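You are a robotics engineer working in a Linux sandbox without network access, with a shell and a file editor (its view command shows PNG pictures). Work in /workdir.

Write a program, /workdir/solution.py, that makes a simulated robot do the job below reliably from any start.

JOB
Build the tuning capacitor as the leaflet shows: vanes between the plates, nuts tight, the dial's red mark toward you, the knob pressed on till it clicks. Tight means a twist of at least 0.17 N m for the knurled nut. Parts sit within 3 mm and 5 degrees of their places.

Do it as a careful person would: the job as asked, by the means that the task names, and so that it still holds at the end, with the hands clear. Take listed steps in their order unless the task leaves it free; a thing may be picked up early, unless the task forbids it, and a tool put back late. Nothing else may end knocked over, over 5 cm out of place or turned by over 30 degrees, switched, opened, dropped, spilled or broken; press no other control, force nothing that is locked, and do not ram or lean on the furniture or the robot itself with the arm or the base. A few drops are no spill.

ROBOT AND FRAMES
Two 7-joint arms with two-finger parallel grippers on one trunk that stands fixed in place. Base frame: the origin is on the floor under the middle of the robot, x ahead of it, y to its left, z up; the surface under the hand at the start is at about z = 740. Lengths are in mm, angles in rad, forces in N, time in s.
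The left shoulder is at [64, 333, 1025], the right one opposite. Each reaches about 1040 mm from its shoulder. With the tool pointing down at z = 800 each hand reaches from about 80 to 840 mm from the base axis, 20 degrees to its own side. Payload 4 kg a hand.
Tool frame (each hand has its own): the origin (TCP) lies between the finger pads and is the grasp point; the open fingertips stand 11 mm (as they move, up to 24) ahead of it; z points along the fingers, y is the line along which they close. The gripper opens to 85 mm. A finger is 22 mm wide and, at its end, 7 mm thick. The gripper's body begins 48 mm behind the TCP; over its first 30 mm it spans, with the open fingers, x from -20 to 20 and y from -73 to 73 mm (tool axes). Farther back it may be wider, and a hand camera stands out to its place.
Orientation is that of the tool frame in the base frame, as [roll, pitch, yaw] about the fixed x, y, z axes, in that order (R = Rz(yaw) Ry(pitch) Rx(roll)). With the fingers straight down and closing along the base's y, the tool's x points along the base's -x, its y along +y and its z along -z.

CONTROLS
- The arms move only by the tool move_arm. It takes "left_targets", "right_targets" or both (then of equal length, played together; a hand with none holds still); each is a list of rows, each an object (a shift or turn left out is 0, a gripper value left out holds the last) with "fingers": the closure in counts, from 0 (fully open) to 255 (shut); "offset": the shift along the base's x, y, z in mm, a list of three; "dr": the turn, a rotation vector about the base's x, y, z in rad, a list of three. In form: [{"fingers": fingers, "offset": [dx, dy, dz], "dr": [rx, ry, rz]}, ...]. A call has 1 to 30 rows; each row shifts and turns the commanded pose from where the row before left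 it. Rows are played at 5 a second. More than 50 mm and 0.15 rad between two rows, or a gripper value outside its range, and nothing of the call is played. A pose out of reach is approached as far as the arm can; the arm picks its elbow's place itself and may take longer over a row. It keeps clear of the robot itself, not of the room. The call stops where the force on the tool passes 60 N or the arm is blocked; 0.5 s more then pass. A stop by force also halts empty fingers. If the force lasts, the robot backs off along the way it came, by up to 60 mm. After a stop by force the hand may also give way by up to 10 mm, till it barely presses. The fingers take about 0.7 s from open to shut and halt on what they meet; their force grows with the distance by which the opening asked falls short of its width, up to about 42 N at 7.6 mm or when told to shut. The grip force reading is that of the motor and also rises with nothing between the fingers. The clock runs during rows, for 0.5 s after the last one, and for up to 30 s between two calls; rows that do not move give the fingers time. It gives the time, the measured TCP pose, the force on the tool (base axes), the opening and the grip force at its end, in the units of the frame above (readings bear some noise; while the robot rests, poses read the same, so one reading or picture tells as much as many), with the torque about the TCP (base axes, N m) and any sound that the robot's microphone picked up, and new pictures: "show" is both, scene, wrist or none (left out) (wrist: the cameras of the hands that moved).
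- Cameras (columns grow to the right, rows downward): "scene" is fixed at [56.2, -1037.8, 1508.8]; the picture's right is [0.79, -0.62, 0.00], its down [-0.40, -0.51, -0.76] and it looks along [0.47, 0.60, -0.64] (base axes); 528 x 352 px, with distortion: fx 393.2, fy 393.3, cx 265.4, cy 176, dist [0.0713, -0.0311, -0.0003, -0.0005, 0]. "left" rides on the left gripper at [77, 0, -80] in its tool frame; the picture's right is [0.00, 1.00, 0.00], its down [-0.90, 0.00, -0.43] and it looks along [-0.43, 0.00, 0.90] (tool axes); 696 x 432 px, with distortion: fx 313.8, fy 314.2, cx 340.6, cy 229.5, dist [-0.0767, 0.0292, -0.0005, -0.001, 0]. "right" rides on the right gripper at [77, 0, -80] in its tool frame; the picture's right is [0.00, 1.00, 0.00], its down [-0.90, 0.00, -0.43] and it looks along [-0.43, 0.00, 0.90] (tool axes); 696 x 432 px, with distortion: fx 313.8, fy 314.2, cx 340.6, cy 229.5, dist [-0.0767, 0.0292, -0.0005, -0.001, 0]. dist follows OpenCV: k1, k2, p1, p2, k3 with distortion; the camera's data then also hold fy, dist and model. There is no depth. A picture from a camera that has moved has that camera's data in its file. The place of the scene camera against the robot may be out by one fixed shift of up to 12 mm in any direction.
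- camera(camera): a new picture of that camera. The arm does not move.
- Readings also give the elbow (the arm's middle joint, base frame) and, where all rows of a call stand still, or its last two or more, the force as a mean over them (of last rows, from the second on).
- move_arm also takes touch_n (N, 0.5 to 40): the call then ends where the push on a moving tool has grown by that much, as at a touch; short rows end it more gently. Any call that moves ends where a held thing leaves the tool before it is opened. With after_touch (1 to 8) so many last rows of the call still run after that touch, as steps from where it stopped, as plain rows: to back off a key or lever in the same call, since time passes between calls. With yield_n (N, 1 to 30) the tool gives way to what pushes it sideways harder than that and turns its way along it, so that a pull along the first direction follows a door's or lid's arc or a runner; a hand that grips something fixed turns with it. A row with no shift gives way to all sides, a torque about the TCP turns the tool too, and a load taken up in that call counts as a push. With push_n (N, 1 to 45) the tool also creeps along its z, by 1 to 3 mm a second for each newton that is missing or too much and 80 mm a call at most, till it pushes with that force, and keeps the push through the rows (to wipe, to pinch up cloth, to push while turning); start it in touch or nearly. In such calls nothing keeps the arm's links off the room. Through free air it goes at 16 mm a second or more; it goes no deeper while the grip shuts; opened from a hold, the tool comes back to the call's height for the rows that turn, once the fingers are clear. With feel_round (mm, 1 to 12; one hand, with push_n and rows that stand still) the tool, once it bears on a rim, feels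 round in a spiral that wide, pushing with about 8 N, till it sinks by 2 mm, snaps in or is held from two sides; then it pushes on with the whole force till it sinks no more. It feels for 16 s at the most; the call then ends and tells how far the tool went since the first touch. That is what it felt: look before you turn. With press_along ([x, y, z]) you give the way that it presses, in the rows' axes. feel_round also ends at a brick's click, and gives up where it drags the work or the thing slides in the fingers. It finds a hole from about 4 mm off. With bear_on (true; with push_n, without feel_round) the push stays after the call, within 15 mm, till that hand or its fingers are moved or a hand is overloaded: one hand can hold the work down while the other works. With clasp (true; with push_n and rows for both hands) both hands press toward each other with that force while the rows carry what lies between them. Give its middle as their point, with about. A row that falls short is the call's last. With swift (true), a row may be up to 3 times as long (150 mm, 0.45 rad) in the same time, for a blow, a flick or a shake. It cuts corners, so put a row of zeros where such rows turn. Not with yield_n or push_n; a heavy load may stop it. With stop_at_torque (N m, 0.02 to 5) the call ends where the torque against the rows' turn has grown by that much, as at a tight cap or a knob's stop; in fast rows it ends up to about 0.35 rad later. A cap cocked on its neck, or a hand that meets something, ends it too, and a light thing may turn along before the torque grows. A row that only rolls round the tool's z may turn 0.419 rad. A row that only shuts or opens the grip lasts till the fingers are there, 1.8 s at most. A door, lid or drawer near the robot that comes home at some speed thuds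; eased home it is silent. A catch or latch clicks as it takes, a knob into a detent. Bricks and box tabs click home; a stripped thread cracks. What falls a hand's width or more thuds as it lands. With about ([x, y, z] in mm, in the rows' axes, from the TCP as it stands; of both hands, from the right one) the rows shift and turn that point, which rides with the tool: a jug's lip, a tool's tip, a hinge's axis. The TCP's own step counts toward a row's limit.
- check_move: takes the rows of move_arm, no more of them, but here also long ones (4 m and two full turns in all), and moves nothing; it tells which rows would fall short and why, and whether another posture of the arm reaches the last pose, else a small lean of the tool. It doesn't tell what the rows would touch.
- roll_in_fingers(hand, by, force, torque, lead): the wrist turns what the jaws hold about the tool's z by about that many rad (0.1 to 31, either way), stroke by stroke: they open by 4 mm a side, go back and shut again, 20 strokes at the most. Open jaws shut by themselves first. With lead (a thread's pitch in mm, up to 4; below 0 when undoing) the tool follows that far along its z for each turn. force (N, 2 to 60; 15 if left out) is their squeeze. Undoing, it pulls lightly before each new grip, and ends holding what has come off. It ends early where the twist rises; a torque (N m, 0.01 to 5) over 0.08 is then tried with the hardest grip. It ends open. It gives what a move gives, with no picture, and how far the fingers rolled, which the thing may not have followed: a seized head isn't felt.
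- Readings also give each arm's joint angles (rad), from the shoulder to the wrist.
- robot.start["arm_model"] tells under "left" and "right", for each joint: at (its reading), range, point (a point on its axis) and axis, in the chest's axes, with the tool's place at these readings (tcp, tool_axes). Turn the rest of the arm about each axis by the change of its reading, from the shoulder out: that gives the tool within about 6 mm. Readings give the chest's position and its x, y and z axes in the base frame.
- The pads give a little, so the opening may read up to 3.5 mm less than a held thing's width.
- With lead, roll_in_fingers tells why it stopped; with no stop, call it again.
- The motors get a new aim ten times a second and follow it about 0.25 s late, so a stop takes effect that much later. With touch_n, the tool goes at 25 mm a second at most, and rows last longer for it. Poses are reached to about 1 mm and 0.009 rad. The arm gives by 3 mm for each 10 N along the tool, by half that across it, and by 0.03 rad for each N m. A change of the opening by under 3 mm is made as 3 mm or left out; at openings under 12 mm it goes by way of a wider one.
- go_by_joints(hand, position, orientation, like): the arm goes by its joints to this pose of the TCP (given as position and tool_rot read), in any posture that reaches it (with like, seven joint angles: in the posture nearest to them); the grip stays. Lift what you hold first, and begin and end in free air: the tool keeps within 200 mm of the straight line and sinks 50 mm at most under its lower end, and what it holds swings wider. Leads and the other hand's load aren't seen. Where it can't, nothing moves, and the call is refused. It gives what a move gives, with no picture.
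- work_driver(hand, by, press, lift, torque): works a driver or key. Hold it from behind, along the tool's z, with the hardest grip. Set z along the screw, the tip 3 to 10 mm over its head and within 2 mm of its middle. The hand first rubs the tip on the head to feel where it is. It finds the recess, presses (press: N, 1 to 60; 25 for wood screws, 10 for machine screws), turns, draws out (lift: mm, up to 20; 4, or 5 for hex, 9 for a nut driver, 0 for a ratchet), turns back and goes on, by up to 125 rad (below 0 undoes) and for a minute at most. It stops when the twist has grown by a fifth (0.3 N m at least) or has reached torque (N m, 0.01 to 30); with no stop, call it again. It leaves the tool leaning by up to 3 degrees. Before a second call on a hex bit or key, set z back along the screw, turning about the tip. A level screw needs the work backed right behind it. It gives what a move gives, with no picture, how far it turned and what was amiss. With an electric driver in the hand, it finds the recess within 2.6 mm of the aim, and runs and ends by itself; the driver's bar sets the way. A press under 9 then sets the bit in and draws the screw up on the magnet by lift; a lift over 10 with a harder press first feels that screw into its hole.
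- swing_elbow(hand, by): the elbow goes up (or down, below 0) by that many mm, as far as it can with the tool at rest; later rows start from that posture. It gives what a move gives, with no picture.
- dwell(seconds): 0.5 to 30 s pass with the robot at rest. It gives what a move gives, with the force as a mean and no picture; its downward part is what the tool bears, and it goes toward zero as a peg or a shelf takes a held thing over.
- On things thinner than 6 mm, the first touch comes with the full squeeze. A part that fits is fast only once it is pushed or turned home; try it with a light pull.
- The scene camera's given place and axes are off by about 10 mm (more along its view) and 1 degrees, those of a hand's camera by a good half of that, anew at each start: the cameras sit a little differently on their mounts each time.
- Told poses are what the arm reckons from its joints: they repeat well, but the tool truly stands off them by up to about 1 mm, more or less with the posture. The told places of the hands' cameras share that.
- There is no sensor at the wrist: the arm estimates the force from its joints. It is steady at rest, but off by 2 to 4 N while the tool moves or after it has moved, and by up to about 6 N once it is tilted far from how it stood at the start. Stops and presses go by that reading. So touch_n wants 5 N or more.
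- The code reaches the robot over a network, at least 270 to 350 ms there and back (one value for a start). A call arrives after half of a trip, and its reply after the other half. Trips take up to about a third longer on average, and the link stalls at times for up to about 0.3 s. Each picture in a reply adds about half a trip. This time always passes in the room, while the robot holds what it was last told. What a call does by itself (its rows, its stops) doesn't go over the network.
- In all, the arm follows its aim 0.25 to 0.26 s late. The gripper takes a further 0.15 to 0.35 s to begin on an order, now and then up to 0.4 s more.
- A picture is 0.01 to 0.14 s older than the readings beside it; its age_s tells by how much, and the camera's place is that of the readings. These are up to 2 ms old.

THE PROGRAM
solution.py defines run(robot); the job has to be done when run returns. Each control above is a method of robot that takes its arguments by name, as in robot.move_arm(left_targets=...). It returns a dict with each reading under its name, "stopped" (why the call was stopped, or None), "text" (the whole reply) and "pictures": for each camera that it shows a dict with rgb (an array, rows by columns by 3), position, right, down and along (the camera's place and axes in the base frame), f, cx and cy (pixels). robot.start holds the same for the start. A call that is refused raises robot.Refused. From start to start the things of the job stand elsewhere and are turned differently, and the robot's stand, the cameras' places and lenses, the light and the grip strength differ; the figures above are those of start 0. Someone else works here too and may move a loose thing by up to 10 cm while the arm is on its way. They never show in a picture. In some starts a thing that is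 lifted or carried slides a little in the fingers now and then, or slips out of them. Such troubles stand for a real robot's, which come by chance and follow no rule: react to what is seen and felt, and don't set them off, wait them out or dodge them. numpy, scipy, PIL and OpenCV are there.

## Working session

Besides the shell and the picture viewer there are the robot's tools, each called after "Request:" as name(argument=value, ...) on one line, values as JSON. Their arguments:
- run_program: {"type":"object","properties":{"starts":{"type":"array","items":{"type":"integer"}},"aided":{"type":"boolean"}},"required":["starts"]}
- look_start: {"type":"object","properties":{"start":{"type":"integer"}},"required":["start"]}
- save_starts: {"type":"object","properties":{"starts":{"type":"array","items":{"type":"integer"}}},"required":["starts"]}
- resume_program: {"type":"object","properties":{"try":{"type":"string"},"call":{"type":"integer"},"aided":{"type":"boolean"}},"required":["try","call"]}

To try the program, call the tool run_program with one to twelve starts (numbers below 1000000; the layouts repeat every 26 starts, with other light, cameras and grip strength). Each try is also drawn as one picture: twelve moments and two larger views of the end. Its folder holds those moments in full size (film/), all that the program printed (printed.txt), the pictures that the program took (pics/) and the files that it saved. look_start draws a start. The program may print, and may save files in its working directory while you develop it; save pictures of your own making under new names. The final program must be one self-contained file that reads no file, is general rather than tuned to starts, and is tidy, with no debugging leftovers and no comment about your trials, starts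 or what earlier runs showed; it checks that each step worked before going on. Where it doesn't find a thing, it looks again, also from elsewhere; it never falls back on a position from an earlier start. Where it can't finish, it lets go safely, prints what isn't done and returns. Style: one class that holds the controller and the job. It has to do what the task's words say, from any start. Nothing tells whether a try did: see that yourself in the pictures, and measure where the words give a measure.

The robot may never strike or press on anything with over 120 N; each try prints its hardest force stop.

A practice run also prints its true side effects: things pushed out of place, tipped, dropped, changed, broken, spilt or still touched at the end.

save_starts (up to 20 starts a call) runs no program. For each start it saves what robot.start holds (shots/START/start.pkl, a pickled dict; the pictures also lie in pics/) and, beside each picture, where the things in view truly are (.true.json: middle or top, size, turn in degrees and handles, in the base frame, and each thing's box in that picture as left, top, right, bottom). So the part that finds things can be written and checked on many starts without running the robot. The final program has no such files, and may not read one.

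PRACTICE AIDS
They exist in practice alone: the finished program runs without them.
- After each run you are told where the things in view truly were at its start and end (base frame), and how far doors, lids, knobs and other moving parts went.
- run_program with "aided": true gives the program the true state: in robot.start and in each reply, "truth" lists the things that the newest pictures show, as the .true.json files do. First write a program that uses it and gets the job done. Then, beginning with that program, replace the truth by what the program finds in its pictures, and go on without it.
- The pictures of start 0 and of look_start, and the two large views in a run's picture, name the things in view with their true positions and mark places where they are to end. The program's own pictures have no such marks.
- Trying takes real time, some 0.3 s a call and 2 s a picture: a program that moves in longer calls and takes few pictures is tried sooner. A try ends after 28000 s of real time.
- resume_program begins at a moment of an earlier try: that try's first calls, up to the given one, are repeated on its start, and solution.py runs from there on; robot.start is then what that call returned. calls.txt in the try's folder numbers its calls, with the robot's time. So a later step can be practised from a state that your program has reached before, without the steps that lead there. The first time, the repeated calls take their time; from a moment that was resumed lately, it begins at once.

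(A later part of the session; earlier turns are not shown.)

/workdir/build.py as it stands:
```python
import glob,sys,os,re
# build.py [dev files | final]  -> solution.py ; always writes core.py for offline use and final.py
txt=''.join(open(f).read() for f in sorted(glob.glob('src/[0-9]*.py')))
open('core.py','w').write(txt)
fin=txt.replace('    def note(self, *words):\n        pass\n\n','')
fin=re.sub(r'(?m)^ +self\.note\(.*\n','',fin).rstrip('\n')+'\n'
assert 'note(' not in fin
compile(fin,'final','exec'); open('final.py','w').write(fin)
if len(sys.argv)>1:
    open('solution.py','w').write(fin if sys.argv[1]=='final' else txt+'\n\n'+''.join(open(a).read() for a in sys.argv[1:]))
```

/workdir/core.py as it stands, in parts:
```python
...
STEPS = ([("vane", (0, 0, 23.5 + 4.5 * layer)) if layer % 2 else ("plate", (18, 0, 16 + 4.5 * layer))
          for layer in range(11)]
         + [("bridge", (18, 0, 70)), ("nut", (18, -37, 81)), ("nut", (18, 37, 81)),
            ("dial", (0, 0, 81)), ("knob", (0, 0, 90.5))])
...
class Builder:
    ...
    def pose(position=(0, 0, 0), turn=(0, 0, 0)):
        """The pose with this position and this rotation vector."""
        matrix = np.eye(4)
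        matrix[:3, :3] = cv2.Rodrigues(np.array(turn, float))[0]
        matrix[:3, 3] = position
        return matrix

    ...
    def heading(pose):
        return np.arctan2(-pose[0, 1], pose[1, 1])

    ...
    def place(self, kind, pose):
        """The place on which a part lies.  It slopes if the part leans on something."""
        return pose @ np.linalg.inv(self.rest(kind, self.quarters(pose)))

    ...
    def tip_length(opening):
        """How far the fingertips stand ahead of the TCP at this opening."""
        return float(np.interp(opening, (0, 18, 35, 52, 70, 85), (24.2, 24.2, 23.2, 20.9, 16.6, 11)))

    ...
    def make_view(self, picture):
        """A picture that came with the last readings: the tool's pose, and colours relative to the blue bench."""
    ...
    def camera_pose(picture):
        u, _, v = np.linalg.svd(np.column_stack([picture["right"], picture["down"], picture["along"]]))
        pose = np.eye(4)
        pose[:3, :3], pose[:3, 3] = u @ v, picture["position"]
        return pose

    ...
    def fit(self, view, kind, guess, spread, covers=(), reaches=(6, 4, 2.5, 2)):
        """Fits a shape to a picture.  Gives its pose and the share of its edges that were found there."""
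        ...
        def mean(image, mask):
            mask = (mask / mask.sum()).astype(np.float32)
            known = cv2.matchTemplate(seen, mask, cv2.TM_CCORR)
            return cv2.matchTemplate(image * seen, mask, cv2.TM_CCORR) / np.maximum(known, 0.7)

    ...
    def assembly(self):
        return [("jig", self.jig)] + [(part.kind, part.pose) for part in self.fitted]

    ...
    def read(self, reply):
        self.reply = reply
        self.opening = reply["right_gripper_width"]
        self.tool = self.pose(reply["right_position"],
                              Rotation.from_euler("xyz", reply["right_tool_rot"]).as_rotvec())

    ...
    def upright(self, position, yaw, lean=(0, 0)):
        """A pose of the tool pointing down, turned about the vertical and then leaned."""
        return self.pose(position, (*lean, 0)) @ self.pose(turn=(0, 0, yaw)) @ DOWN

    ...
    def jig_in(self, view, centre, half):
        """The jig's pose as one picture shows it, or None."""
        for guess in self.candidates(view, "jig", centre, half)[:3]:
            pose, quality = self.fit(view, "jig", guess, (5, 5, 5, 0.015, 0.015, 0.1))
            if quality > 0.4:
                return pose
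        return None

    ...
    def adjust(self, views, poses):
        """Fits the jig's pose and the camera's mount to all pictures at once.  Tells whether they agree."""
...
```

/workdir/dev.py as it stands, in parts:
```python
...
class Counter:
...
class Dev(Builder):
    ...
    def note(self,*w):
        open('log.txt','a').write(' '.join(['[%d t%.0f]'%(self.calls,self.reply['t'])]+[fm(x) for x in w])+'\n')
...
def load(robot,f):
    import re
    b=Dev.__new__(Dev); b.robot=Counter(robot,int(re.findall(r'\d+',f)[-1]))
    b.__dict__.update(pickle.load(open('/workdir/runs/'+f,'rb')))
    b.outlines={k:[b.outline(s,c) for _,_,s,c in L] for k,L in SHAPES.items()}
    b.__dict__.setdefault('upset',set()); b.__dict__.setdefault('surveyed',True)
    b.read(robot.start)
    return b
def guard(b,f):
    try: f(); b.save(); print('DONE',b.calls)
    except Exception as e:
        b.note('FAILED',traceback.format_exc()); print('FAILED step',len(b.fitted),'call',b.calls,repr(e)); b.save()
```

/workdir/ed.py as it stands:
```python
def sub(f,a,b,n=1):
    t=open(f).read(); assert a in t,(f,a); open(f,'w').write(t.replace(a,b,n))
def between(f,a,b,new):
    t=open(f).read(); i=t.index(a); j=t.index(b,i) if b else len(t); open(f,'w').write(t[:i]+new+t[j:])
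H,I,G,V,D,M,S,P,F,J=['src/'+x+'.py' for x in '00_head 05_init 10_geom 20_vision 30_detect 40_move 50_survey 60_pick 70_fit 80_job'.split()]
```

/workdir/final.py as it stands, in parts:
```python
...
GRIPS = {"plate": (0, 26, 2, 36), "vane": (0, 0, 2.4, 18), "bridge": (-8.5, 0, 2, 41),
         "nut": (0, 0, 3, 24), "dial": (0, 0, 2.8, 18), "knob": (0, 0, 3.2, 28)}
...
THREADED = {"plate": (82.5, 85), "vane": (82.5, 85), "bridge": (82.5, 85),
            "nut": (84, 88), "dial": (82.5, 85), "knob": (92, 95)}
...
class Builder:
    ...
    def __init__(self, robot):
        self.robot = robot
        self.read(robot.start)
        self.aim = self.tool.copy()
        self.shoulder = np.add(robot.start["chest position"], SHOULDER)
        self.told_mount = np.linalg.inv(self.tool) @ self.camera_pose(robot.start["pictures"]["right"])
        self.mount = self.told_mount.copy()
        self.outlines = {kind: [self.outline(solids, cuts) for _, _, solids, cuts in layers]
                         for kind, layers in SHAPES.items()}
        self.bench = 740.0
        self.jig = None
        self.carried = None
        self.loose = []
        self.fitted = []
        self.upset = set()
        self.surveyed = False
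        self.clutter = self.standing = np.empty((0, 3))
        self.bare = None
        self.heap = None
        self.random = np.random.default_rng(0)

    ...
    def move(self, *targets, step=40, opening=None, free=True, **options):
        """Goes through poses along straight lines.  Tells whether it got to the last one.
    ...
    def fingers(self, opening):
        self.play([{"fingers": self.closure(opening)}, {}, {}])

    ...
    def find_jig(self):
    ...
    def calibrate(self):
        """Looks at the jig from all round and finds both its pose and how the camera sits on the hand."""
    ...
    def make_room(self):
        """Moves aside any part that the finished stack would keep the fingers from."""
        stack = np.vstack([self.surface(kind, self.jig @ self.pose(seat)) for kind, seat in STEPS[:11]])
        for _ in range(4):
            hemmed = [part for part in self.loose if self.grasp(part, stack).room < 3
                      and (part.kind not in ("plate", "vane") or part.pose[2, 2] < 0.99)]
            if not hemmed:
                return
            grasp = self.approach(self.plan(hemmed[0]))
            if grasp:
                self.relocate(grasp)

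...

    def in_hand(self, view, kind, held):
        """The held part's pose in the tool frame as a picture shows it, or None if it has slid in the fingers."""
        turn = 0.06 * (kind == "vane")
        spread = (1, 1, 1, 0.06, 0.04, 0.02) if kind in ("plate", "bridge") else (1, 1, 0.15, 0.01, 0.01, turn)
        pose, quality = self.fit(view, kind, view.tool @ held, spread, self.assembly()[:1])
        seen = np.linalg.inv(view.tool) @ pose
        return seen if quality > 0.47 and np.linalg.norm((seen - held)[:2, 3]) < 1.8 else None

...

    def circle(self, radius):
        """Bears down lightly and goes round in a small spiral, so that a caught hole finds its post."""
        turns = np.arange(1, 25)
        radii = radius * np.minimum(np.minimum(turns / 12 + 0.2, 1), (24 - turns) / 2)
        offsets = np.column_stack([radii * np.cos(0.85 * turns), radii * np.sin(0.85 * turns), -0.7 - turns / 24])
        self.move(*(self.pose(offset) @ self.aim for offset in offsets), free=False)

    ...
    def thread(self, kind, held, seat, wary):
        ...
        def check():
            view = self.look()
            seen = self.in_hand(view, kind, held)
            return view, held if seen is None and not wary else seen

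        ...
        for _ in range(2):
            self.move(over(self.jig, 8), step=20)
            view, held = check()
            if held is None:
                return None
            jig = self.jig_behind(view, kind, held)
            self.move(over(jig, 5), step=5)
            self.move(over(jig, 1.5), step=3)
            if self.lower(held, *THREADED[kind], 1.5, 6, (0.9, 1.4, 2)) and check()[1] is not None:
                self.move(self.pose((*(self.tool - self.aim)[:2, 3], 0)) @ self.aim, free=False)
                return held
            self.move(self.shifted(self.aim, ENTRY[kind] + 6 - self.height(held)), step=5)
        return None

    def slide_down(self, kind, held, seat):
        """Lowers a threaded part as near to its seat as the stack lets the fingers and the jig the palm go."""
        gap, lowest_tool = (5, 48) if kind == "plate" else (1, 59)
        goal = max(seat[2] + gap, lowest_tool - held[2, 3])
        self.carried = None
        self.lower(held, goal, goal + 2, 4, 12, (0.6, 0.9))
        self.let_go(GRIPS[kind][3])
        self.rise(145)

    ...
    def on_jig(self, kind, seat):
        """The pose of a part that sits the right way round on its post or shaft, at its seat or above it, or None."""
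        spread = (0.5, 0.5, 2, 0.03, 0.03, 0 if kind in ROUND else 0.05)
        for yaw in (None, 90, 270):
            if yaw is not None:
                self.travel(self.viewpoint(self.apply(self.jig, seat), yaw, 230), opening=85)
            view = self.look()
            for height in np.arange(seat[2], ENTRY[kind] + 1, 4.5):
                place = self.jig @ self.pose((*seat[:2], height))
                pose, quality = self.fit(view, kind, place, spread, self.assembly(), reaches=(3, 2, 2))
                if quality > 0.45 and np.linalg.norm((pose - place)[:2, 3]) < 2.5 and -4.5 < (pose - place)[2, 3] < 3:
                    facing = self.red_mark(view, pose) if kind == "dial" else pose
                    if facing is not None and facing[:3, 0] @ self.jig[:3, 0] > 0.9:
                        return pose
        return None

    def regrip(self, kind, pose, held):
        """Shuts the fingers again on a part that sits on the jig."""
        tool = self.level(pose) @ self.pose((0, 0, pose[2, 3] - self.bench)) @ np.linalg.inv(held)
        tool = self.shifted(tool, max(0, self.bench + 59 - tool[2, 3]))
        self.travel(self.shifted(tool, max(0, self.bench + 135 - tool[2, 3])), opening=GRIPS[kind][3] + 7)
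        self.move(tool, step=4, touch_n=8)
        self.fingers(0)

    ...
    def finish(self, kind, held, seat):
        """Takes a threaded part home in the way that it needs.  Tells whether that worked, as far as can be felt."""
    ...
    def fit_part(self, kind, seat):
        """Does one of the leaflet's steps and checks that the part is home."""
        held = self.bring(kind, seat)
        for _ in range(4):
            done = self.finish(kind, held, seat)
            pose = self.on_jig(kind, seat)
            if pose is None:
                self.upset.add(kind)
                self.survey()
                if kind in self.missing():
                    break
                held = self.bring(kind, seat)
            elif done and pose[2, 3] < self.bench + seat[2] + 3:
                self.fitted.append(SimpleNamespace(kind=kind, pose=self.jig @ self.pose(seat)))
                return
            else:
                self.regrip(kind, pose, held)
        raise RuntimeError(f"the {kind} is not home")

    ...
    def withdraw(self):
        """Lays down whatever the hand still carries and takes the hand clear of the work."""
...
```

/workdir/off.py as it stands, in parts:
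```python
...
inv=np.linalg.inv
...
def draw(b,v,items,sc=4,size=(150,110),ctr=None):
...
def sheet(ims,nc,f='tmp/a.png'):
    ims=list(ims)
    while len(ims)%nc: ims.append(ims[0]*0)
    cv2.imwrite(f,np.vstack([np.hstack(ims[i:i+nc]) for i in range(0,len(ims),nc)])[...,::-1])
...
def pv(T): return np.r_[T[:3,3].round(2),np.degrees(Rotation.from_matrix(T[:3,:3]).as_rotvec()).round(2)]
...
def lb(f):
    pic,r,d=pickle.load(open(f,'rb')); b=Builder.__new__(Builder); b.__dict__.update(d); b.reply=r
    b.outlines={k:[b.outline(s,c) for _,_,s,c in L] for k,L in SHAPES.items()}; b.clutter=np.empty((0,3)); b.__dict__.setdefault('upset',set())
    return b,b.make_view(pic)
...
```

```bash
cd /workdir && python3 build.py && cat > offp.py <<'E'
from off import *
import os
def frompics(d):
    b,_=lb(sorted(glob.glob('runs/033_start50/v*.pkl'))[0])
    b.mount=b.told_mount.copy(); b.bench=740.; b.fitted=[]; b.loose=[]; b.upset=set(); b.dir=d
    ns=sorted(int(os.path.basename(f)[:3]) for f in glob.glob(f'runs/{d}/pics/*_right.json'))[1:]
    b.ns=ns
    v=pview(b,ns[0],85); b.jig=b.jig_in(v,v.tool[:2,3]+(100,0),300)
    vs=[pview(b,n,85) for n in ns[1:9]]; ps=[b.jig_in(v,b.jig[:2,3],40) for v in vs]
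    ok=b.adjust([v for v,p in zip(vs,ps) if p is not None],[p for p in ps if p is not None]); assert ok
    return b
def pview(b,n,opening):
    j=json.load(open(f'runs/{b.dir}/pics/{n:03d}_right.json')); j['rgb']=cv2.imread(f'runs/{b.dir}/pics/{n:03d}_right.png')[...,::-1].copy()
    b.tool=b.camera_pose(j)@inv(b.told_mount); b.opening=opening
    return b.make_view(j)
def stack(b,n):
    b.fitted=[SimpleNamespace(kind=k,pose=b.jig@b.pose(s)) for k,s in STEPS[:n]]
E
cat > t36.py <<'E'
from offp import *
b=frompics('039_start11062'); print(pv(b.jig))
stack(b,7); v=pview(b,276,25); place=b.jig@b.pose(STEPS[7][1]); ims=[]
for y0 in (0,-4,4):
  for sp,re in ((.05,(3,2,2)),(.15,(3,2,2)),(.15,(5,3,2,2))):
    p,q=b.fit(v,'vane',place@b.pose(turn=(0,0,np.radians(y0))),(.5,.5,2,.03,.03,sp),b.assembly(),reaches=re)
    print(y0,sp,re,round(q,2),pv(inv(place)@p))
    if sp==.05: ims.append(draw(b,v,[('vane',p,b.assembly())],5,(100,110)))
sheet(ims,3)
for n in (220,223,236,263,266,270):
    v=pview(b,n,17.5)
    held=inv(b.upright((0,0,2.4+b.tip_length(18)),np.pi/2))
    for s in (1,-1):
        held=inv(b.upright((0,0,2.4+b.tip_length(18)),s*np.pi/2))
        p,q=b.fit(v,'vane',v.tool@held,(1,1,.15,.01,.01,.06),b.assembly()[:1])
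        if q>.4: print(n,s,round(q,2),pv(inv(held)@inv(v.tool)@p),pv(inv(b.jig)@p))
E
python3 t36.py; cat shots/0/pics/*right.true.json 2>/dev/null | head -c 700
```

```text
[ 525.49 -469.68  740.35    0.      0.     -0.01]
0 0.05 (3, 2, 2) 0.88 [-0.04  0.2   0.14 -0.2   1.06  0.83]
0 0.15 (3, 2, 2) 0.88 [-0.05  0.19  0.17 -0.2   1.06  0.9 ]
0 0.15 (5, 3, 2, 2) 0.88 [-0.05  0.19  0.17 -0.2   1.06  0.9 ]
-4 0.05 (3, 2, 2) 0.87 [-0.    0.25  0.02 -0.2   1.08  0.42]
-4 0.15 (3, 2, 2) 0.88 [-0.05  0.2   0.15 -0.2   1.05  0.86]
-4 0.15 (5, 3, 2, 2) 0.88 [-0.05  0.2   0.16 -0.2   1.06  0.86]
4 0.05 (3, 2, 2) 0.87 [-0.06  0.19  0.17 -0.18  1.11  1.12]
4 0.15 (3, 2, 2) 0.88 [-0.06  0.18  0.18 -0.2   1.05  0.94]
4 0.15 (5, 3, 2, 2) 0.88 [-0.06  0.18  0.18 -0.21  1.04  0.95]
220 1 0.86 [-0.96  1.09  0.01 -0.33  0.08  0.03] [ 89.16 -63.93 117.34  -0.12   0.25  -0.41]
220 -1 0.66 [ 0.88 -1.24  0.    0.29  0.1  -0.03] [ 89.24 -63.78 117.34   0.1    0.13 179.54]
223 1 0.84 [-0.96  0.63 -0.02 -0.57  0.1   6.18] [  0.47   0.69 110.53  -0.21  -0.04   5.99]
223 -1 0.6 [ 0.92 -0.84 -0.01  0.36  0.05  6.16] [   0.5     0.89  110.54    0.29    0.   -174.04]
236 1 0.85 [-0.96  0.66 -0.   -0.49  0.14  6.31] [  0.68   1.15 110.19   0.19  -0.36   9.35]
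236 -1 0.57 [ 0.92 -0.88 -0.    0.27  0.05  6.27] [   0.7     1.38  110.2     0.81    0.61 -170.69]
263 1 0.81 [-0.96  0.22 -0.02 -0.23  0.03  0.43] [-43.6  101.13 117.81  -0.32   0.17   0.34]
263 -1 0.55 [ 0.88 -0.3  -0.01  0.2   0.06  0.35] [ -43.51  101.2   117.82   -0.13   -0.46 -179.74]
266 1 0.84 [-0.95  0.22 -0.03 -0.29  0.04  0.42] [  0.19   1.34 111.59  -0.16  -0.12   0.18]
266 -1 0.57 [ 0.87 -0.27 -0.02  0.23  0.06  0.4 ] [   0.27    1.38  111.61    0.35   -0.16 -179.84]
270 1 0.85 [-1.07  0.01 -0.05 -0.43  0.08  5.51] [ 0.33  0.44 82.29 -0.3  -0.09  4.78]
270 -1 0.49 [ 0.94  0.1  -0.01  0.02  0.09  5.32] [   0.46    0.33   82.33    0.4     0.17 -175.41]
{"time_s": 0.0, "things": [{"name": "stator plate", "centre": [449.0, -380.0, 745.0], "size": [90.0, 36.0, 9.0], "yaw": -79.0, "tilt": 0, "foot_top_z": [740.0, 749.0], "box": [410, 174, 472, 208]}, {"name": "rotor vane", "centre": [428.0, -633.0, 745.0], "size": [54.0, 36.0, 9.0], "yaw": -116.0, "tilt": 0, "foot_top_z": [740.0, 749.0], "box": [255, 163, 291, 190]}, {"name": "stator plate", "centre": [352.0, -306.0, 745.0], "size": [90.0, 36.0, 9.0], "yaw": -72.0, "tilt": 0, "foot_top_z": [740.0, 749.0], "box": [468, 100, 536, 148]}, {"name": "rotor vane", "centre": [354.0, -602.0, 745.0], "size": [54.0, 36.0, 9.0], "yaw": -122.0, "tilt": 0, "foot_top_z": [740.0, 749.0], "box": [272, 109, 309
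```

View /workdir/tmp/a.png

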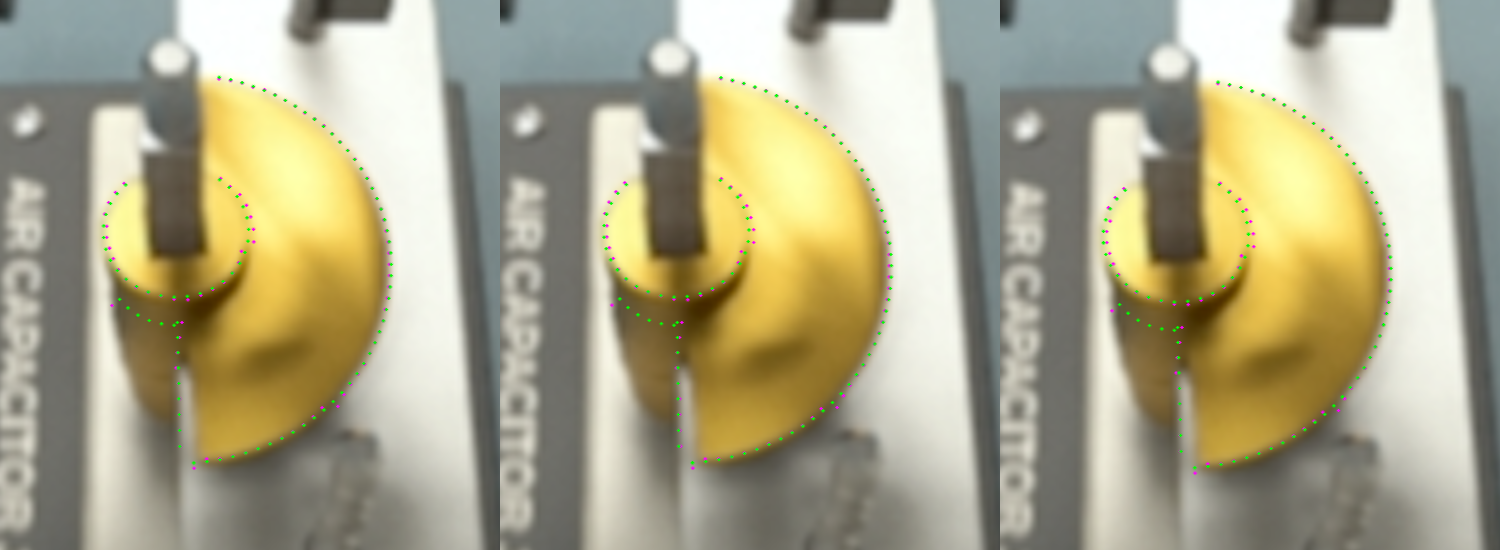

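```bash
cd /workdir && cat > t37.py <<'E'
from offp import *
import re,sys
from multiprocessing import Pool
def tint(v): return SimpleNamespace(**{**vars(v),'rgb':v.rgb-v.rgb[...,2:]})
def yaw(b,T): return np.degrees(b.heading(T))
def job(a):
    d,n,what=a
    b,v=lb('%s/v%03d.pkl'%(d,n)); out=[]
    if what=='in hand':
        g=v.tool@b.carried.held; g,_=b.fit(v,'vane',g,(1,1,.15,.01,.01,.06),b.assembly()[:1])
        cfg=[(v,(1,1,.15,.01,.01,.06),(6,4,2.5,2)),(tint(v),(1,1,.15,.01,.01,.06),(6,4,2.5,2)),(tint(v),(1,1,.15,.01,.01,.12),(9,6,4,2.5,2))]; cov=b.assembly()[:1]
    else:
        g=b.jig@b.pose(STEPS[len(b.fitted)][1]); cov=b.assembly()
        cfg=[(v,(.5,.5,2,.03,.03,.05),(3,2,2)),(tint(v),(.5,.5,2,.03,.03,.05),(3,2,2)),(tint(v),(.5,.5,2,.03,.03,.1),(5,3,2,2))]
    for vv,sp,re_ in cfg:
        for dy in (0,-6,6):
            p,q=b.fit(vv,'vane',g@b.pose(turn=(0,0,np.radians(dy))),sp,cov,reaches=re_)
            out.append([q,*pv(inv(g)@p)[[0,1,2,5]]])
    return np.array(out).reshape(3,3,5)
if __name__=='__main__':
    for what in ('in hand','seated'):
        J=[]
        for f in sorted(glob.glob('runs/02[4-9]_*/log.txt')+glob.glob('runs/03*/log.txt')):
            for m in re.finditer(r'\[(\d+) t\d+\] %s vane (\S+)'%what,open(f).read()):
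                if float(m[2])>.47: J.append((f[:-8],int(m[1]),what))
        J=list(dict.fromkeys(J))
        with Pool(8) as P: R=np.array(P.map(job,J))
        pickle.dump((J,R),open('tmp/t37_%s.pkl'%what[:2],'wb'))
        print(what,len(J))
        for c in range(3):
            r=R[:,c]; dy=r[:,1:,4]-r[:,:1,4]
            print(' cfg',c,'q mean/min %.2f %.2f'%(r[:,0,0].mean(),r[:,0,0].min()),'mean',r[:,0,1:].mean(0).round(2),'sd',r[:,0,1:].std(0).round(2),'maxabs',abs(r[:,0,1:]).max(0).round(2),'perturbed: >1deg',(abs(dy)>1).mean(0).round(3),'>3',(abs(dy)>3).mean(0).round(3),'mean',dy.mean(0).round(2))
E
nproc; OMP_NUM_THREADS=1 python3 t37.py
```

```text
2
in hand 399
 cfg 0 q mean/min 0.83 0.59 mean [-0.   -0.01  0.   -0.09] sd [0.02 0.03 0.03 0.65] maxabs [0.11 0.2  0.08 7.85] perturbed: >1deg [0.529 0.098] >3 [0.486 0.08 ] mean [-3.35  0.67]
 cfg 1 q mean/min 0.83 0.53 mean [ 0.04 -0.02 -0.01  0.12] sd [0.08 0.13 0.03 0.8 ] maxabs [0.64 0.38 0.1  6.69] perturbed: >1deg [0.223 0.035] >3 [0.218 0.02 ] mean [-1.75  0.33]
 cfg 2 q mean/min 0.83 0.50 mean [ 0.04 -0.02 -0.01  0.01] sd [0.08 0.13 0.03 1.17] maxabs [0.63 0.38 0.1  7.1 ] perturbed: >1deg [0.148 0.03 ] >3 [0.148 0.03 ] mean [-1.22  0.21]
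seated 137
 cfg 0 q mean/min 0.85 0.73 mean [-0.01 -0.04 -0.1  -0.13] sd [0.27 0.16 0.5  0.81] maxabs [0.8  0.58 1.52 3.03] perturbed: >1deg [0.752 0.701] >3 [0.416 0.445] mean [-3.15  3.07]
 cfg 1 q mean/min 0.84 0.66 mean [-0.24  0.07 -0.65  0.8 ] sd [0.29 0.21 0.47 0.97] maxabs [0.9  0.78 1.88 4.76] perturbed: >1deg [0.642 0.474] >3 [0.584 0.299] mean [-4.36  2.36]
 cfg 2 q mean/min 0.84 0.66 mean [-0.24  0.06 -0.63  0.87] sd [0.29 0.2  0.47 1.06] maxabs [0.92 0.78 1.86 5.1 ] perturbed: >1deg [0.036 0.   ] >3 [0.036 0.   ] mean [-0.45  0.18]
```

```bash
cd /workdir && cat > t38.py <<'E'
from offp import *
from t37 import tint
J,R=pickle.load(open('tmp/t37_se.pkl','rb'))
for j,r in zip(J,R):
    if abs(r[2,0,4]-.8)>1.7 or abs(r[2,1,4]-r[2,0,4])>1: print(j,r[0,0,4],r[2,:,4],r[2,:,0].round(2))
J,R=pickle.load(open('tmp/t37_in.pkl','rb')); ims=[]
bad=[i for i in range(len(J)) if abs(R[i,2,1:,4]-R[i,2,0,4]).max()>2 or abs(R[i,2,0,4])>2]
print(len(bad))
for i in bad[::max(1,len(bad)//8)][:8]:
    d,n,_=J[i]; b,v=lb('%s/v%03d.pkl'%(d,n)); g=v.tool@b.carried.held; g,_=b.fit(v,'vane',g,(1,1,.15,.01,.01,.06),b.assembly()[:1])
    k=np.argmax(abs(R[i,2,:,4]))
    p,q=b.fit(tint(v),'vane',g@b.pose(turn=(0,0,np.radians((0,-6,6)[k]))),(1,1,.15,.01,.01,.12),b.assembly()[:1],reaches=(9,6,4,2.5,2))
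    print(d,n,R[i,2,:,4],R[i,2,:,0].round(2),pv(inv(b.jig)@g)[:3])
    ims.append(txt(draw(b,v,[('vane',p,b.assembly()[:1])],3.5,(105,125)),'%s %d'%(d[5:],n)))
sheet(ims,4)
E
python3 t38.py
```

```text
('runs/024_start27', 238, 'seated') -1.23 [-0.95 -1.06 -0.81] [0.82 0.82 0.82]
('runs/024_start28', 257, 'seated') 0.65 [ 1.89 -9.84  2.09] [0.86 0.8  0.86]
('runs/024_start29', 152, 'seated') -1.35 [-1.23 -1.37 -1.06] [0.82 0.81 0.82]
('runs/025_start39', 68, 'seated') 1.89 [2.84 2.64 3.04] [0.81 0.81 0.81]
('runs/025_start40', 199, 'seated') -1.04 [2.52 2.21 2.93] [0.78 0.76 0.79]
('runs/025_start45', 166, 'seated') -3.03 [ 3.3  -3.84  3.63] [0.84 0.84 0.83]
('runs/025_start45', 237, 'seated') 1.54 [ 2.71 -4.13  2.91] [0.78 0.81 0.79]
('runs/025_start45', 281, 'seated') -2.51 [ 2.85 -5.24  3.26] [0.76 0.72 0.76]
('runs/027_start41', 452, 'seated') -0.74 [-1.17 -1.48 -0.91] [0.8  0.78 0.8 ]
('runs/032_start39', 342, 'seated') 1.03 [ 1.74 -3.38  1.96] [0.81 0.81 0.8 ]
('runs/033_start46', 97, 'seated') -2.13 [-2.17 -2.33 -2.01] [0.83 0.82 0.85]
('runs/033_start46', 139, 'seated') -1.12 [2.55 2.27 2.83] [0.77 0.77 0.79]
('runs/033_start46', 178, 'seated') -1.07 [3.51 3.27 3.75] [0.79 0.79 0.79]
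('runs/033_start46', 185, 'seated') -0.27 [2.79 2.64 2.94] [0.92 0.92 0.92]
('runs/033_start47', 181, 'seated') -1.67 [-1.43 -1.6  -1.24] [0.93 0.93 0.93]
('runs/033_start47', 220, 'seated') 1.7 [3.13 3.   3.29] [0.87 0.87 0.87]
('runs/033_start50', 142, 'seated') 1.36 [4.91 4.74 5.05] [0.85 0.84 0.84]
('runs/033_start50', 149, 'seated') 0.81 [5.1  4.95 5.24] [0.86 0.87 0.86]
76
runs/024_start26 105 [-0.25 -7.26  4.26] [0.79 0.69 0.87] [-0.15 -0.9  82.12]
runs/024_start29 63 [4.72 4.66 4.77] [0.85 0.87 0.85] [ 0.04 -0.54 81.91]
runs/024_start32 201 [-6.16 -6.26  0.15] [0.68 0.67 0.78] [ 0.12 -0.98 82.44]
runs/024_start35 185 [5.29 5.27 5.33] [0.88 0.87 0.89] [ -0.37   0.2  110.94]
runs/025_start38 96 [3.59 3.57 3.62] [0.86 0.86 0.86] [-0.39 -0.42 82.48]
runs/025_start41 200 [-7.03 -7.11 -6.93] [0.72 0.71 0.69] [  0.38  -0.03 110.55]
runs/025_start44 193 [-5.25 -5.9   0.15] [0.73 0.72 0.88] [ 0.17 -0.12 81.99]
runs/033_start46 88 [-2.12 -2.17 -2.08] [0.61 0.62 0.62] [ -0.05   0.05 111.13]
```

View /workdir/tmp/a.png

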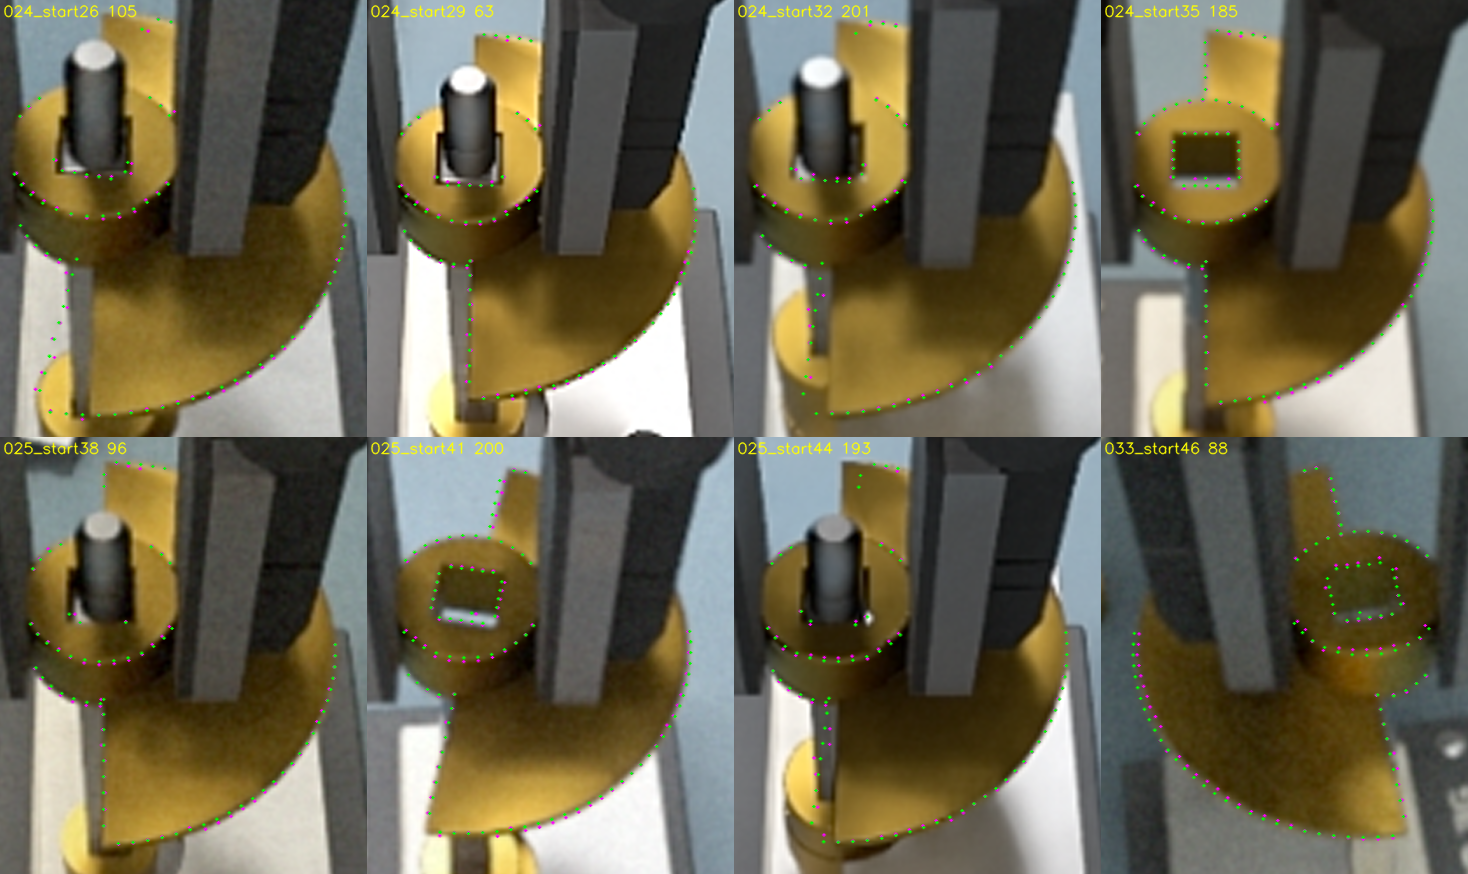

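```bash
cd /workdir && cat > t39.py <<'E'
from offp import *
import re,sys
from multiprocessing import Pool
from t37 import tint
def ms(b,v,g,sp,cov,re_):
    return max((b.fit(tint(v),'vane',g@b.pose(turn=(0,0,t)),sp,cov,reaches=re_) for t in (0,-.1,.1)),key=lambda f:f[1])
def job(a):
    d,n,what=a
    b,v=lb('%s/v%03d.pkl'%(d,n)); out=[]
    if what=='in hand':
        g=v.tool@b.carried.held; sp,cov,re_=(1,1,.15,.01,.01,.1),b.assembly()[:1],(6,4,2.5,2)
    else:
        g=b.jig@b.pose(STEPS[len(b.fitted)][1]); sp,cov,re_=(.5,.5,2,.03,.03,.1),b.assembly(),(3,2,2)
    for dy in (0,-6,6):
        p,q=ms(b,v,g@b.pose(turn=(0,0,np.radians(dy))),sp,cov,re_)
        out.append([q,*pv(inv(g)@p)[[0,1,2,5]],pv(inv(b.jig)@p)[5],np.linalg.norm((p-b.jig)[:2,3]),p[2,3]-b.bench])
    return np.array(out)
if __name__=='__main__':
    for what in ('in hand','seated'):
        J=pickle.load(open('tmp/t37_%s.pkl'%what[:2],'rb'))[0]
        with Pool(2) as P: R=np.array(P.map(job,J))
        pickle.dump((J,R),open('tmp/t39_%s.pkl'%what[:2],'wb'))
        dy=R[:,1:,4]-R[:,:1,4]
        print(what,'q mean/min %.2f %.2f'%(R[:,0,0].mean(),R[:,0,0].min()),'mean',R[:,0,1:5].mean(0).round(2),'sd',R[:,0,1:5].std(0).round(2),'perturbed >1.5',(abs(dy)>1.5).mean(0).round(3))
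        for j,r in zip(J,R):
            if abs(r[0,4])>2.2 or abs(r[1:,4]-r[0,4]).max()>1.5: print('  ',j[0][5:],j[1],r[:,4],r[:,0].round(2),r[0,5:].round(1))
E
OMP_NUM_THREADS=1 python3 t39.py
```

```text
in hand q mean/min 0.84 0.53 mean [ 0.1  -0.34 -0.02 -0.06] sd [0.42 0.37 0.04 1.41] perturbed >1.5 [0.01  0.003]
   024_start26 105 [-0.17 -4.47 -0.  ] [0.87 0.74 0.87] [-0.   0.9 82.1]
   024_start26 151 [ 0.73 -5.32  0.73] [0.88 0.83 0.88] [ 0.4  0.8 82.4]
   024_start26 189 [-7.55 -7.61 -7.54] [0.95 0.95 0.94] [ -7.4   0.7 110.9]
   024_start26 193 [-7.61 -7.62 -7.51] [0.82 0.82 0.82] [ 0.2  0.8 81.5]
   024_start31 140 [-4.18 -4.23 -4.18] [0.92 0.92 0.92] [ -4.2 109.4 117.5]
   024_start31 143 [-4.32 -4.38 -4.29] [0.9 0.9 0.9] [  0.3   0.5 110.7]
   024_start31 147 [-3.7  -4.21 -3.71] [0.82 0.8  0.82] [ 1.4  0.3 81.9]
   024_start35 189 [  0.22 -13.82   0.22] [0.74 0.55 0.72] [ 0.3  1.2 82.2]
   025_start41 185 [-8.8  -8.81  1.64] [0.78 0.78 0.61] [ -9.  110.  117.7]
   025_start41 188 [-8.88 -9.48 -9.24] [0.68 0.67 0.67] [-12.3   0.3 110.9]
   025_start41 200 [-9.26 -9.71 -9.25] [0.72 0.69 0.72] [-11.6   0.5 110.5]
   025_start43 286 [-6.89 -7.03 -6.73] [0.77 0.76 0.79] [ -6.8 110.2 118.1]
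   025_start43 289 [-6.2  -6.39 -6.19] [0.69 0.7  0.69] [  0.1   0.4 110.9]
   025_start43 293 [-7.38 -7.41 -7.28] [0.67 0.65 0.63] [-0.   1.2 82.5]
   025_start44 193 [-0.16 -6.34 -0.16] [0.86 0.73 0.86] [ 0.1  0.2 82. ]
   029_start38 416 [5.94 5.93 5.96] [0.98 0.98 0.97] [  6.  110.9 118.9]
   029_start38 419 [5.87 5.87 5.91] [0.93 0.93 0.93] [  0.4   0.7 111.1]
   029_start38 423 [6.3  6.28 6.29] [0.84 0.82 0.84] [ 0.3  0.4 81.9]
   033_start49 85 [-4.66 -4.66 -4.65] [0.95 0.95 0.93] [ -4.5 110.3 117.8]
   033_start49 88 [-4.73 -4.78 -4.68] [0.91 0.9  0.9 ] [  0.2   0.5 110.7]
   033_start49 92 [-4.43 -4.83 -4.43] [0.84 0.86 0.84] [ 0.5  0.8 82.4]
   033_start49 234 [2.37 2.34 2.4 ] [0.86 0.86 0.86] [  2.2 111.2 117.6]
   033_start49 237 [2.33 2.3  2.36] [0.81 0.81 0.81] [  0.    0.  111.2]
   033_start49 241 [2.5  2.49 2.59] [0.79 0.79 0.79] [-0.3  0.9 82.2]
seated q mean/min 0.85 0.66 mean [-0.24  0.06 -0.63  0.81] sd [0.29 0.21 0.47 1.19] perturbed >1.5 [0.022 0.015]
   024_start35 236 [ 1.95 -3.33  2.18] [0.8 0.8 0.8] [ 2.   0.4 63.1]
   025_start39 68 [2.84 2.64 3.03] [0.81 0.81 0.81] [ 2.8  0.4 28.3]
   025_start40 199 [2.89 2.52 2.9 ] [0.79 0.79 0.79] [ 2.9  0.6 36.9]
   025_start41 79 [2.3  2.06 2.29] [0.88 0.87 0.88] [ 2.3  0.9 27.4]
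   025_start45 166 [ 3.35 -4.24  3.64] [0.84 0.84 0.83] [ 3.4  0.5 36.7]
   025_start45 237 [-4.15 -4.15  2.91] [0.8  0.8  0.78] [-4.2  0.5 45.8]
   025_start45 281 [2.85 2.81 2.89] [0.76 0.76 0.76] [ 2.8  0.2 54.9]
   032_start39 342 [-3.37 -3.38  1.95] [0.81 0.81 0.8 ] [-3.4  0.3 64.1]
   033_start46 139 [2.55 2.53 2.57] [0.78 0.77 0.78] [ 2.6  0.3 36.1]
   033_start46 178 [  3.5  -17.06   3.73] [0.8  0.78 0.79] [ 3.5  0.4 45.2]
   033_start46 185 [2.79 2.78 2.94] [0.92 0.92 0.92] [ 2.8  0.3 44.4]
   033_start47 220 [3.14 3.12 3.29] [0.87 0.87 0.87] [ 3.1  0.4 54.4]
   033_start50 142 [4.9  4.91 5.07] [0.85 0.85 0.85] [ 4.9  0.8 36.8]
   033_start50 149 [5.1  5.09 5.25] [0.87 0.87 0.87] [ 5.1  0.6 36.7]
```

```bash
cd /workdir && cp -r src src_v5 && cat > tmp/e60.py <<'E'
from ed import *
sub(F,'''    def in_hand(self, view, kind, held):
        """The held part's pose in the tool frame as a picture shows it, or None if it has slid in the fingers."""
        turn = 0.06 * (kind == "vane")
        spread = (1, 1, 1, 0.06, 0.04, 0.02) if kind in ("plate", "bridge") else (1, 1, 0.15, 0.01, 0.01, turn)
        pose, quality = self.fit(view, kind, view.tool @ held, spread, self.assembly()[:1])
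''','''    def fit_over_jig(self, view, kind, guess, spread, covers, reaches):
        """Fits a part with the stack behind it.  A vane may have turned, and is told from the steel by its colour."""
        if kind != "vane":
            return self.fit(view, kind, guess, spread, covers, reaches)
        tinted = SimpleNamespace(**{**vars(view), "rgb": view.rgb - view.rgb[..., 2:]})
        return max((self.fit(tinted, kind, guess @ self.pose(turn=(0, 0, turn)), (*spread[:5], 0.1), covers, reaches)
                    for turn in (0, -0.1, 0.1)), key=lambda fit: fit[1])

    def in_hand(self, view, kind, held):
        """The held part's pose in the tool frame as a picture shows it, or None if it has slid in the fingers."""
        spread = (1, 1, 1, 0.06, 0.04, 0.02) if kind in ("plate", "bridge") else (1, 1, 0.15, 0.01, 0.01, 0)
        pose, quality = self.fit_over_jig(view, kind, view.tool @ held, spread, self.assembly()[:1], (6, 4, 2.5, 2))
''')
sub(F,'''    def circle(self, radius):''','''    def twist(self, kind, pose):
        """How far a vane is turned against the jig, as the play of its square hole allows.  0 for other parts."""
        return self.heading(np.linalg.inv(self.jig) @ pose) if kind == "vane" else 0.0

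    def circle(self, radius):''')
sub(F,'''            if self.lower(held, *THREADED[kind], 1.5, 6, (0.9, 1.4, 2)) and check()[1] is not None:
                self.move(self.pose((*(self.tool - self.aim)[:2, 3], 0)) @ self.aim, free=False)
                return held
''','''            seen = check()[1] if self.lower(held, *THREADED[kind], 1.5, 6, (0.9, 1.4, 2)) else None
            if seen is not None:
                self.move(self.pose((*(self.tool - self.aim)[:2, 3], 0)) @ self.aim, free=False)
                return seen if kind == "vane" else held
''')
sub(F,'''        """Lowers a threaded part as near to its seat as the stack lets the fingers and the jig the palm go."""
''','''        """Squares a threaded part and lowers it as near to its seat as the stack and the shaft let the hand go."""
''')
sub(F,'''        self.carried = None
        self.lower(held, goal, goal + 2, 4, 12, (0.6, 0.9))
''','''        self.carried = None
        twist = self.twist(kind, self.tool @ held)
        if abs(twist) > 0.02 and self.opening > GRIPS[kind][3] - 4:
            self.note("SQUARE", np.degrees(twist), self.opening)
            self.move(self.aim @ held @ self.pose(turn=(0, 0, -twist)) @ np.linalg.inv(held), step=3, free=False)
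        self.lower(held, goal, goal + 2, 4, 12, (0.6, 0.9))
''')
sub(F,'''        """The pose of a part that sits the right way round on its post or shaft, at its seat or above it, or None."""
''','''        """The pose of a part that sits the right way round on its post or shaft, at its seat or above it, or None.

        A vane is first looked at from behind, where its straight edge shows against the jig's base.
        """
''')
sub(F,'for yaw in (None, 90, 270):','for yaw in (180 if kind == "vane" else None, 90, 270):')
sub(F,'pose, quality = self.fit(view, kind, place, spread, self.assembly(), reaches=(3, 2, 2))','pose, quality = self.fit_over_jig(view, kind, place, spread, self.assembly(), (3, 2, 2))')
sub(F,'max(0, self.bench + 59 - tool[2, 3])','max(0, self.bench + 58 - tool[2, 3])')
sub(J,'''        for _ in range(4):
            done = self.finish(kind, held, seat)
            pose = self.on_jig(kind, seat)
''','''        for slack in (0.05, 0.06, 0.08, 0.1):
            done = self.finish(kind, held, seat)
            pose = self.on_jig(kind, seat)
''')
sub(J,'elif done and pose[2, 3] < self.bench + seat[2] + 3:','elif done and pose[2, 3] < self.bench + seat[2] + 3 and abs(self.twist(kind, pose)) < slack:')
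E
PYTHONPATH=. python3 tmp/e60.py && cat > tail_w.py <<'E'
class Twist(Dev):
    """turns every vane against its stop just before letting go, the first time"""
    def truth(self):
        return [(t['centre'][2],t['yaw']) for t in self.reply.get('truth',[]) if 'vane' in t['name'] and t['centre'][2]>760]
    def on_jig(self,kind,seat):
        p=super().on_jig(kind,seat)
        if kind=='vane': self.note('TRUTH',self.truth(),'jig',np.degrees(self.heading(self.jig)),'meas',p is not None and np.degrees(self.twist(kind,p)))
        return p
    def lower(self,held,*a):
        ok=super().lower(held,*a); n=len(self.fitted); self.tw=getattr(self,'tw',set())
        if STEPS[n][0]=='vane' and not self.carried and n not in self.tw:
            self.tw.add(n); s=(1,-1)[(n//2+int(self.jig[0,3]))%2]
            self.move(self.aim@held@self.pose(turn=(0,0,s*.085))@np.linalg.inv(held),step=3,free=False); self.note('TWISTED',s)
        return ok
def run(robot):
    b=Twist(Counter(robot))
    def go():
        b.robot.move_arm(left_targets=[{"offset": [0, 36, 0]}] * 5)
        assert b.find_jig() and b.calibrate()
        for k,s in STEPS[:11]: b.fit_part(k,s)
        b.withdraw()
    guard(b,go)
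E
python3 build.py dev.py tail_w.py && python3 -m pyflakes final.py; awk 'length>120' final.py
```

```text
python3.13: No module named pyflakes
```

Request:
run_program(starts=[45,46,39], aided=true)

```text
start 45: the program ran to its end; ended at 605 s after 314 calls; force stops 0; side effects: none; picture: runs/040_start45/film.png
truly, at the start (base frame, mm): stator plate middle [525.0, -335.0, 745.0], turned -78.0 degrees; rotor vane middle [486.0, -547.0, 745.0], turned -83.0 degrees; stator plate middle [403.0, -335.0, 745.0], turned -98.0 degrees; rotor vane middle [529.0, -648.0, 745.0], turned -111.0 degrees; stator plate middle [593.0, -329.0, 745.0], turned -88.0 degrees; rotor vane middle [690.0, -492.0, 745.0], turned -48.0 degrees; stator plate middle [488.0, -186.0, 745.0], turned -89.0 degrees; rotor vane middle [593.0, -660.0, 745.0], turned -94.0 degrees; stator plate middle [689.0, -381.0, 745.0], turned 34.0 degrees; rotor vane middle [666.0, -595.0, 745.0], turned -70.0 degrees; stator plate middle [584.0, -197.0, 745.0], turned -83.0 degrees; ceramic bridge middle [425.0, -449.0, 746.0], turned -140.0 degrees; tuning dial middle [669.0, -675.0, 745.0], turned 19.0 degrees; knurled nut middle [439.0, -656.0, 748.0], turned 92.0 degrees; knurled nut middle [571.0, -793.0, 748.0], turned 79.0 degrees; tuning knob middle [636.0, -751.0, 749.0], turned -124.0 degrees
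truly, at the end (base frame, mm): stator plate middle [593.0, -470.0, 769.0], turned -90.0 degrees; rotor vane middle [583.0, -470.0, 781.0], turned -89.0 degrees; stator plate middle [593.0, -470.0, 787.0], turned -90.0 degrees; rotor vane middle [583.0, -470.0, 799.0], turned -91.0 degrees; stator plate middle [593.0, -470.0, 760.0], turned -90.0 degrees; rotor vane middle [584.0, -471.0, 772.0], turned -92.0 degrees; stator plate middle [593.0, -470.0, 805.0], turned -90.0 degrees; rotor vane middle [584.0, -470.0, 808.0], turned -92.0 degrees; stator plate middle [593.0, -470.0, 778.0], turned -90.0 degrees; rotor vane middle [584.0, -470.0, 790.0], turned -88.0 degrees; stator plate middle [593.0, -470.0, 796.0], turned -90.0 degrees; ceramic bridge middle [425.0, -449.0, 746.0], turned -140.0 degrees; tuning dial middle [669.0, -675.0, 745.0], turned 19.0 degrees; knurled nut middle [439.0, -656.0, 748.0], turned 92.0 degrees; knurled nut middle [571.0, -793.0, 748.0], turned 79.0 degrees; tuning knob middle [636.0, -751.0, 749.0], turned -124.0 degrees
DONE 314

start 46: the program ran to its end; ended at 715 s after 344 calls; force stops 0; side effects: none; picture: runs/040_start46/film.png
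truly, at the start (base frame, mm): stator plate middle [477.0, -353.0, 745.0], turned -72.0 degrees; rotor vane middle [451.0, -492.0, 745.0], turned -86.0 degrees; stator plate middle [518.0, -238.0, 745.0], turned -91.0 degrees; rotor vane middle [469.0, -617.0, 745.0], turned -66.0 degrees; stator plate middle [578.0, -341.0, 745.0], turned -83.0 degrees; rotor vane middle [565.0, -577.0, 745.0], turned 141.0 degrees; stator plate middle [579.0, -190.0, 745.0], turned -82.0 degrees; rotor vane middle [539.0, -669.0, 745.0], turned -83.0 degrees; stator plate middle [673.0, -336.0, 745.0], turned -111.0 degrees; rotor vane middle [643.0, -578.0, 745.0], turned -92.0 degrees; stator plate middle [765.0, -251.0, 745.0], turned -120.0 degrees; ceramic bridge middle [380.0, -332.0, 746.0], turned 132.0 degrees; tuning dial middle [641.0, -650.0, 745.0], turned 6.0 degrees; knurled nut middle [422.0, -740.0, 748.0], turned 127.0 degrees; knurled nut middle [469.0, -735.0, 748.0], turned 84.0 degrees; tuning knob middle [568.0, -759.0, 749.0], turned 5.0 degrees
truly, at the end (base frame, mm): stator plate middle [593.0, -470.0, 769.0], turned -90.0 degrees; rotor vane middle [583.0, -470.0, 790.0], turned -90.0 degrees; stator plate middle [593.0, -470.0, 787.0], turned -90.0 degrees; stator plate middle [593.0, -470.0, 760.0], turned -91.0 degrees; stator plate middle [593.0, -470.0, 796.0], turned -90.0 degrees; rotor vane middle [584.0, -470.0, 808.0], turned -90.0 degrees; stator plate middle [593.0, -470.0, 778.0], turned -90.0 degrees; rotor vane middle [584.0, -470.0, 781.0], turned -87.0 degrees; stator plate middle [593.0, -470.0, 805.0], turned -90.0 degrees; ceramic bridge middle [380.0, -332.0, 746.0], turned 132.0 degrees; tuning dial middle [641.0, -650.0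, 745.0], turned 6.0 degrees; knurled nut middle [422.0, -740.0, 748.0], turned 127.0 degrees; knurled nut middle [469.0, -735.0, 748.0], turned 84.0 degrees; tuning knob middle [568.0, -759.0, 749.0], turned 5.0 degrees; tuning capacitor leaflet middle [859.0, -547.0, 873.0], turned -101.0 degrees; white resistor plug middle [509.0, 12.0, 765.0], turned -90.0 degrees
DONE 344

start 39: the program ran to its end; ended at 586 s after 314 calls; force stops 0; side effects: none; picture: runs/040_start39/film.png
truly, at the start (base frame, mm): stator plate middle [481.0, -332.0, 745.0], turned -102.0 degrees; rotor vane middle [449.0, -580.0, 745.0], turned -107.0 degrees; stator plate middle [405.0, -274.0, 745.0], turned -69.0 degrees; rotor vane middle [530.0, -622.0, 745.0], turned -83.0 degrees; stator plate middle [568.0, -344.0, 745.0], turned -83.0 degrees; rotor vane middle [591.0, -578.0, 745.0], turned -80.0 degrees; stator plate middle [527.0, -190.0, 745.0], turned -80.0 degrees; rotor vane middle [594.0, -652.0, 745.0], turned -98.0 degrees; stator plate middle [668.0, -366.0, 745.0], turned -91.0 degrees; rotor vane middle [666.0, -582.0, 745.0], turned -96.0 degrees; stator plate middle [663.0, -237.0, 745.0], turned -57.0 degrees; ceramic bridge middle [458.0, -477.0, 746.0], turned -103.0 degrees; tuning dial middle [684.0, -683.0, 745.0], turned 0.0 degrees; knurled nut middle [468.0, -681.0, 748.0], turned 79.0 degrees; knurled nut middle [524.0, -740.0, 748.0], turned 127.0 degrees; tuning knob middle [601.0, -739.0, 749.0], turned 67.0 degrees
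truly, at the end (base frame, mm): stator plate middle [593.0, -470.0, 769.0], turned -90.0 degrees; rotor vane middle [583.0, -470.0, 799.0], turned -91.0 degrees; stator plate middle [593.0, -470.0, 796.0], turned -90.0 degrees; rotor vane middle [583.0, -470.0, 790.0], turned -90.0 degrees; stator plate middle [593.0, -470.0, 787.0], turned -90.0 degrees; rotor vane middle [583.0, -470.0, 772.0], turned -89.0 degrees; stator plate middle [593.0, -470.0, 805.0], turned -90.0 degrees; rotor vane middle [584.0, -470.0, 808.0], turned -92.0 degrees; stator plate middle [593.0, -470.0, 760.0], turned -90.0 degrees; rotor vane middle [584.0, -470.0, 781.0], turned -90.0 degrees; stator plate middle [593.0, -470.0, 778.0], turned -91.0 degrees; ceramic bridge middle [458.0, -477.0, 746.0], turned -103.0 degrees; tuning dial middle [684.0, -683.0, 745.0], turned 0.0 degrees; knurled nut middle [468.0, -681.0, 748.0], turned 79.0 degrees; knurled nut middle [524.0, -740.0, 748.0], turned 127.0 degrees; tuning knob middle [601.0, -739.0, 749.0], turned 67.0 degrees
DONE 314
```

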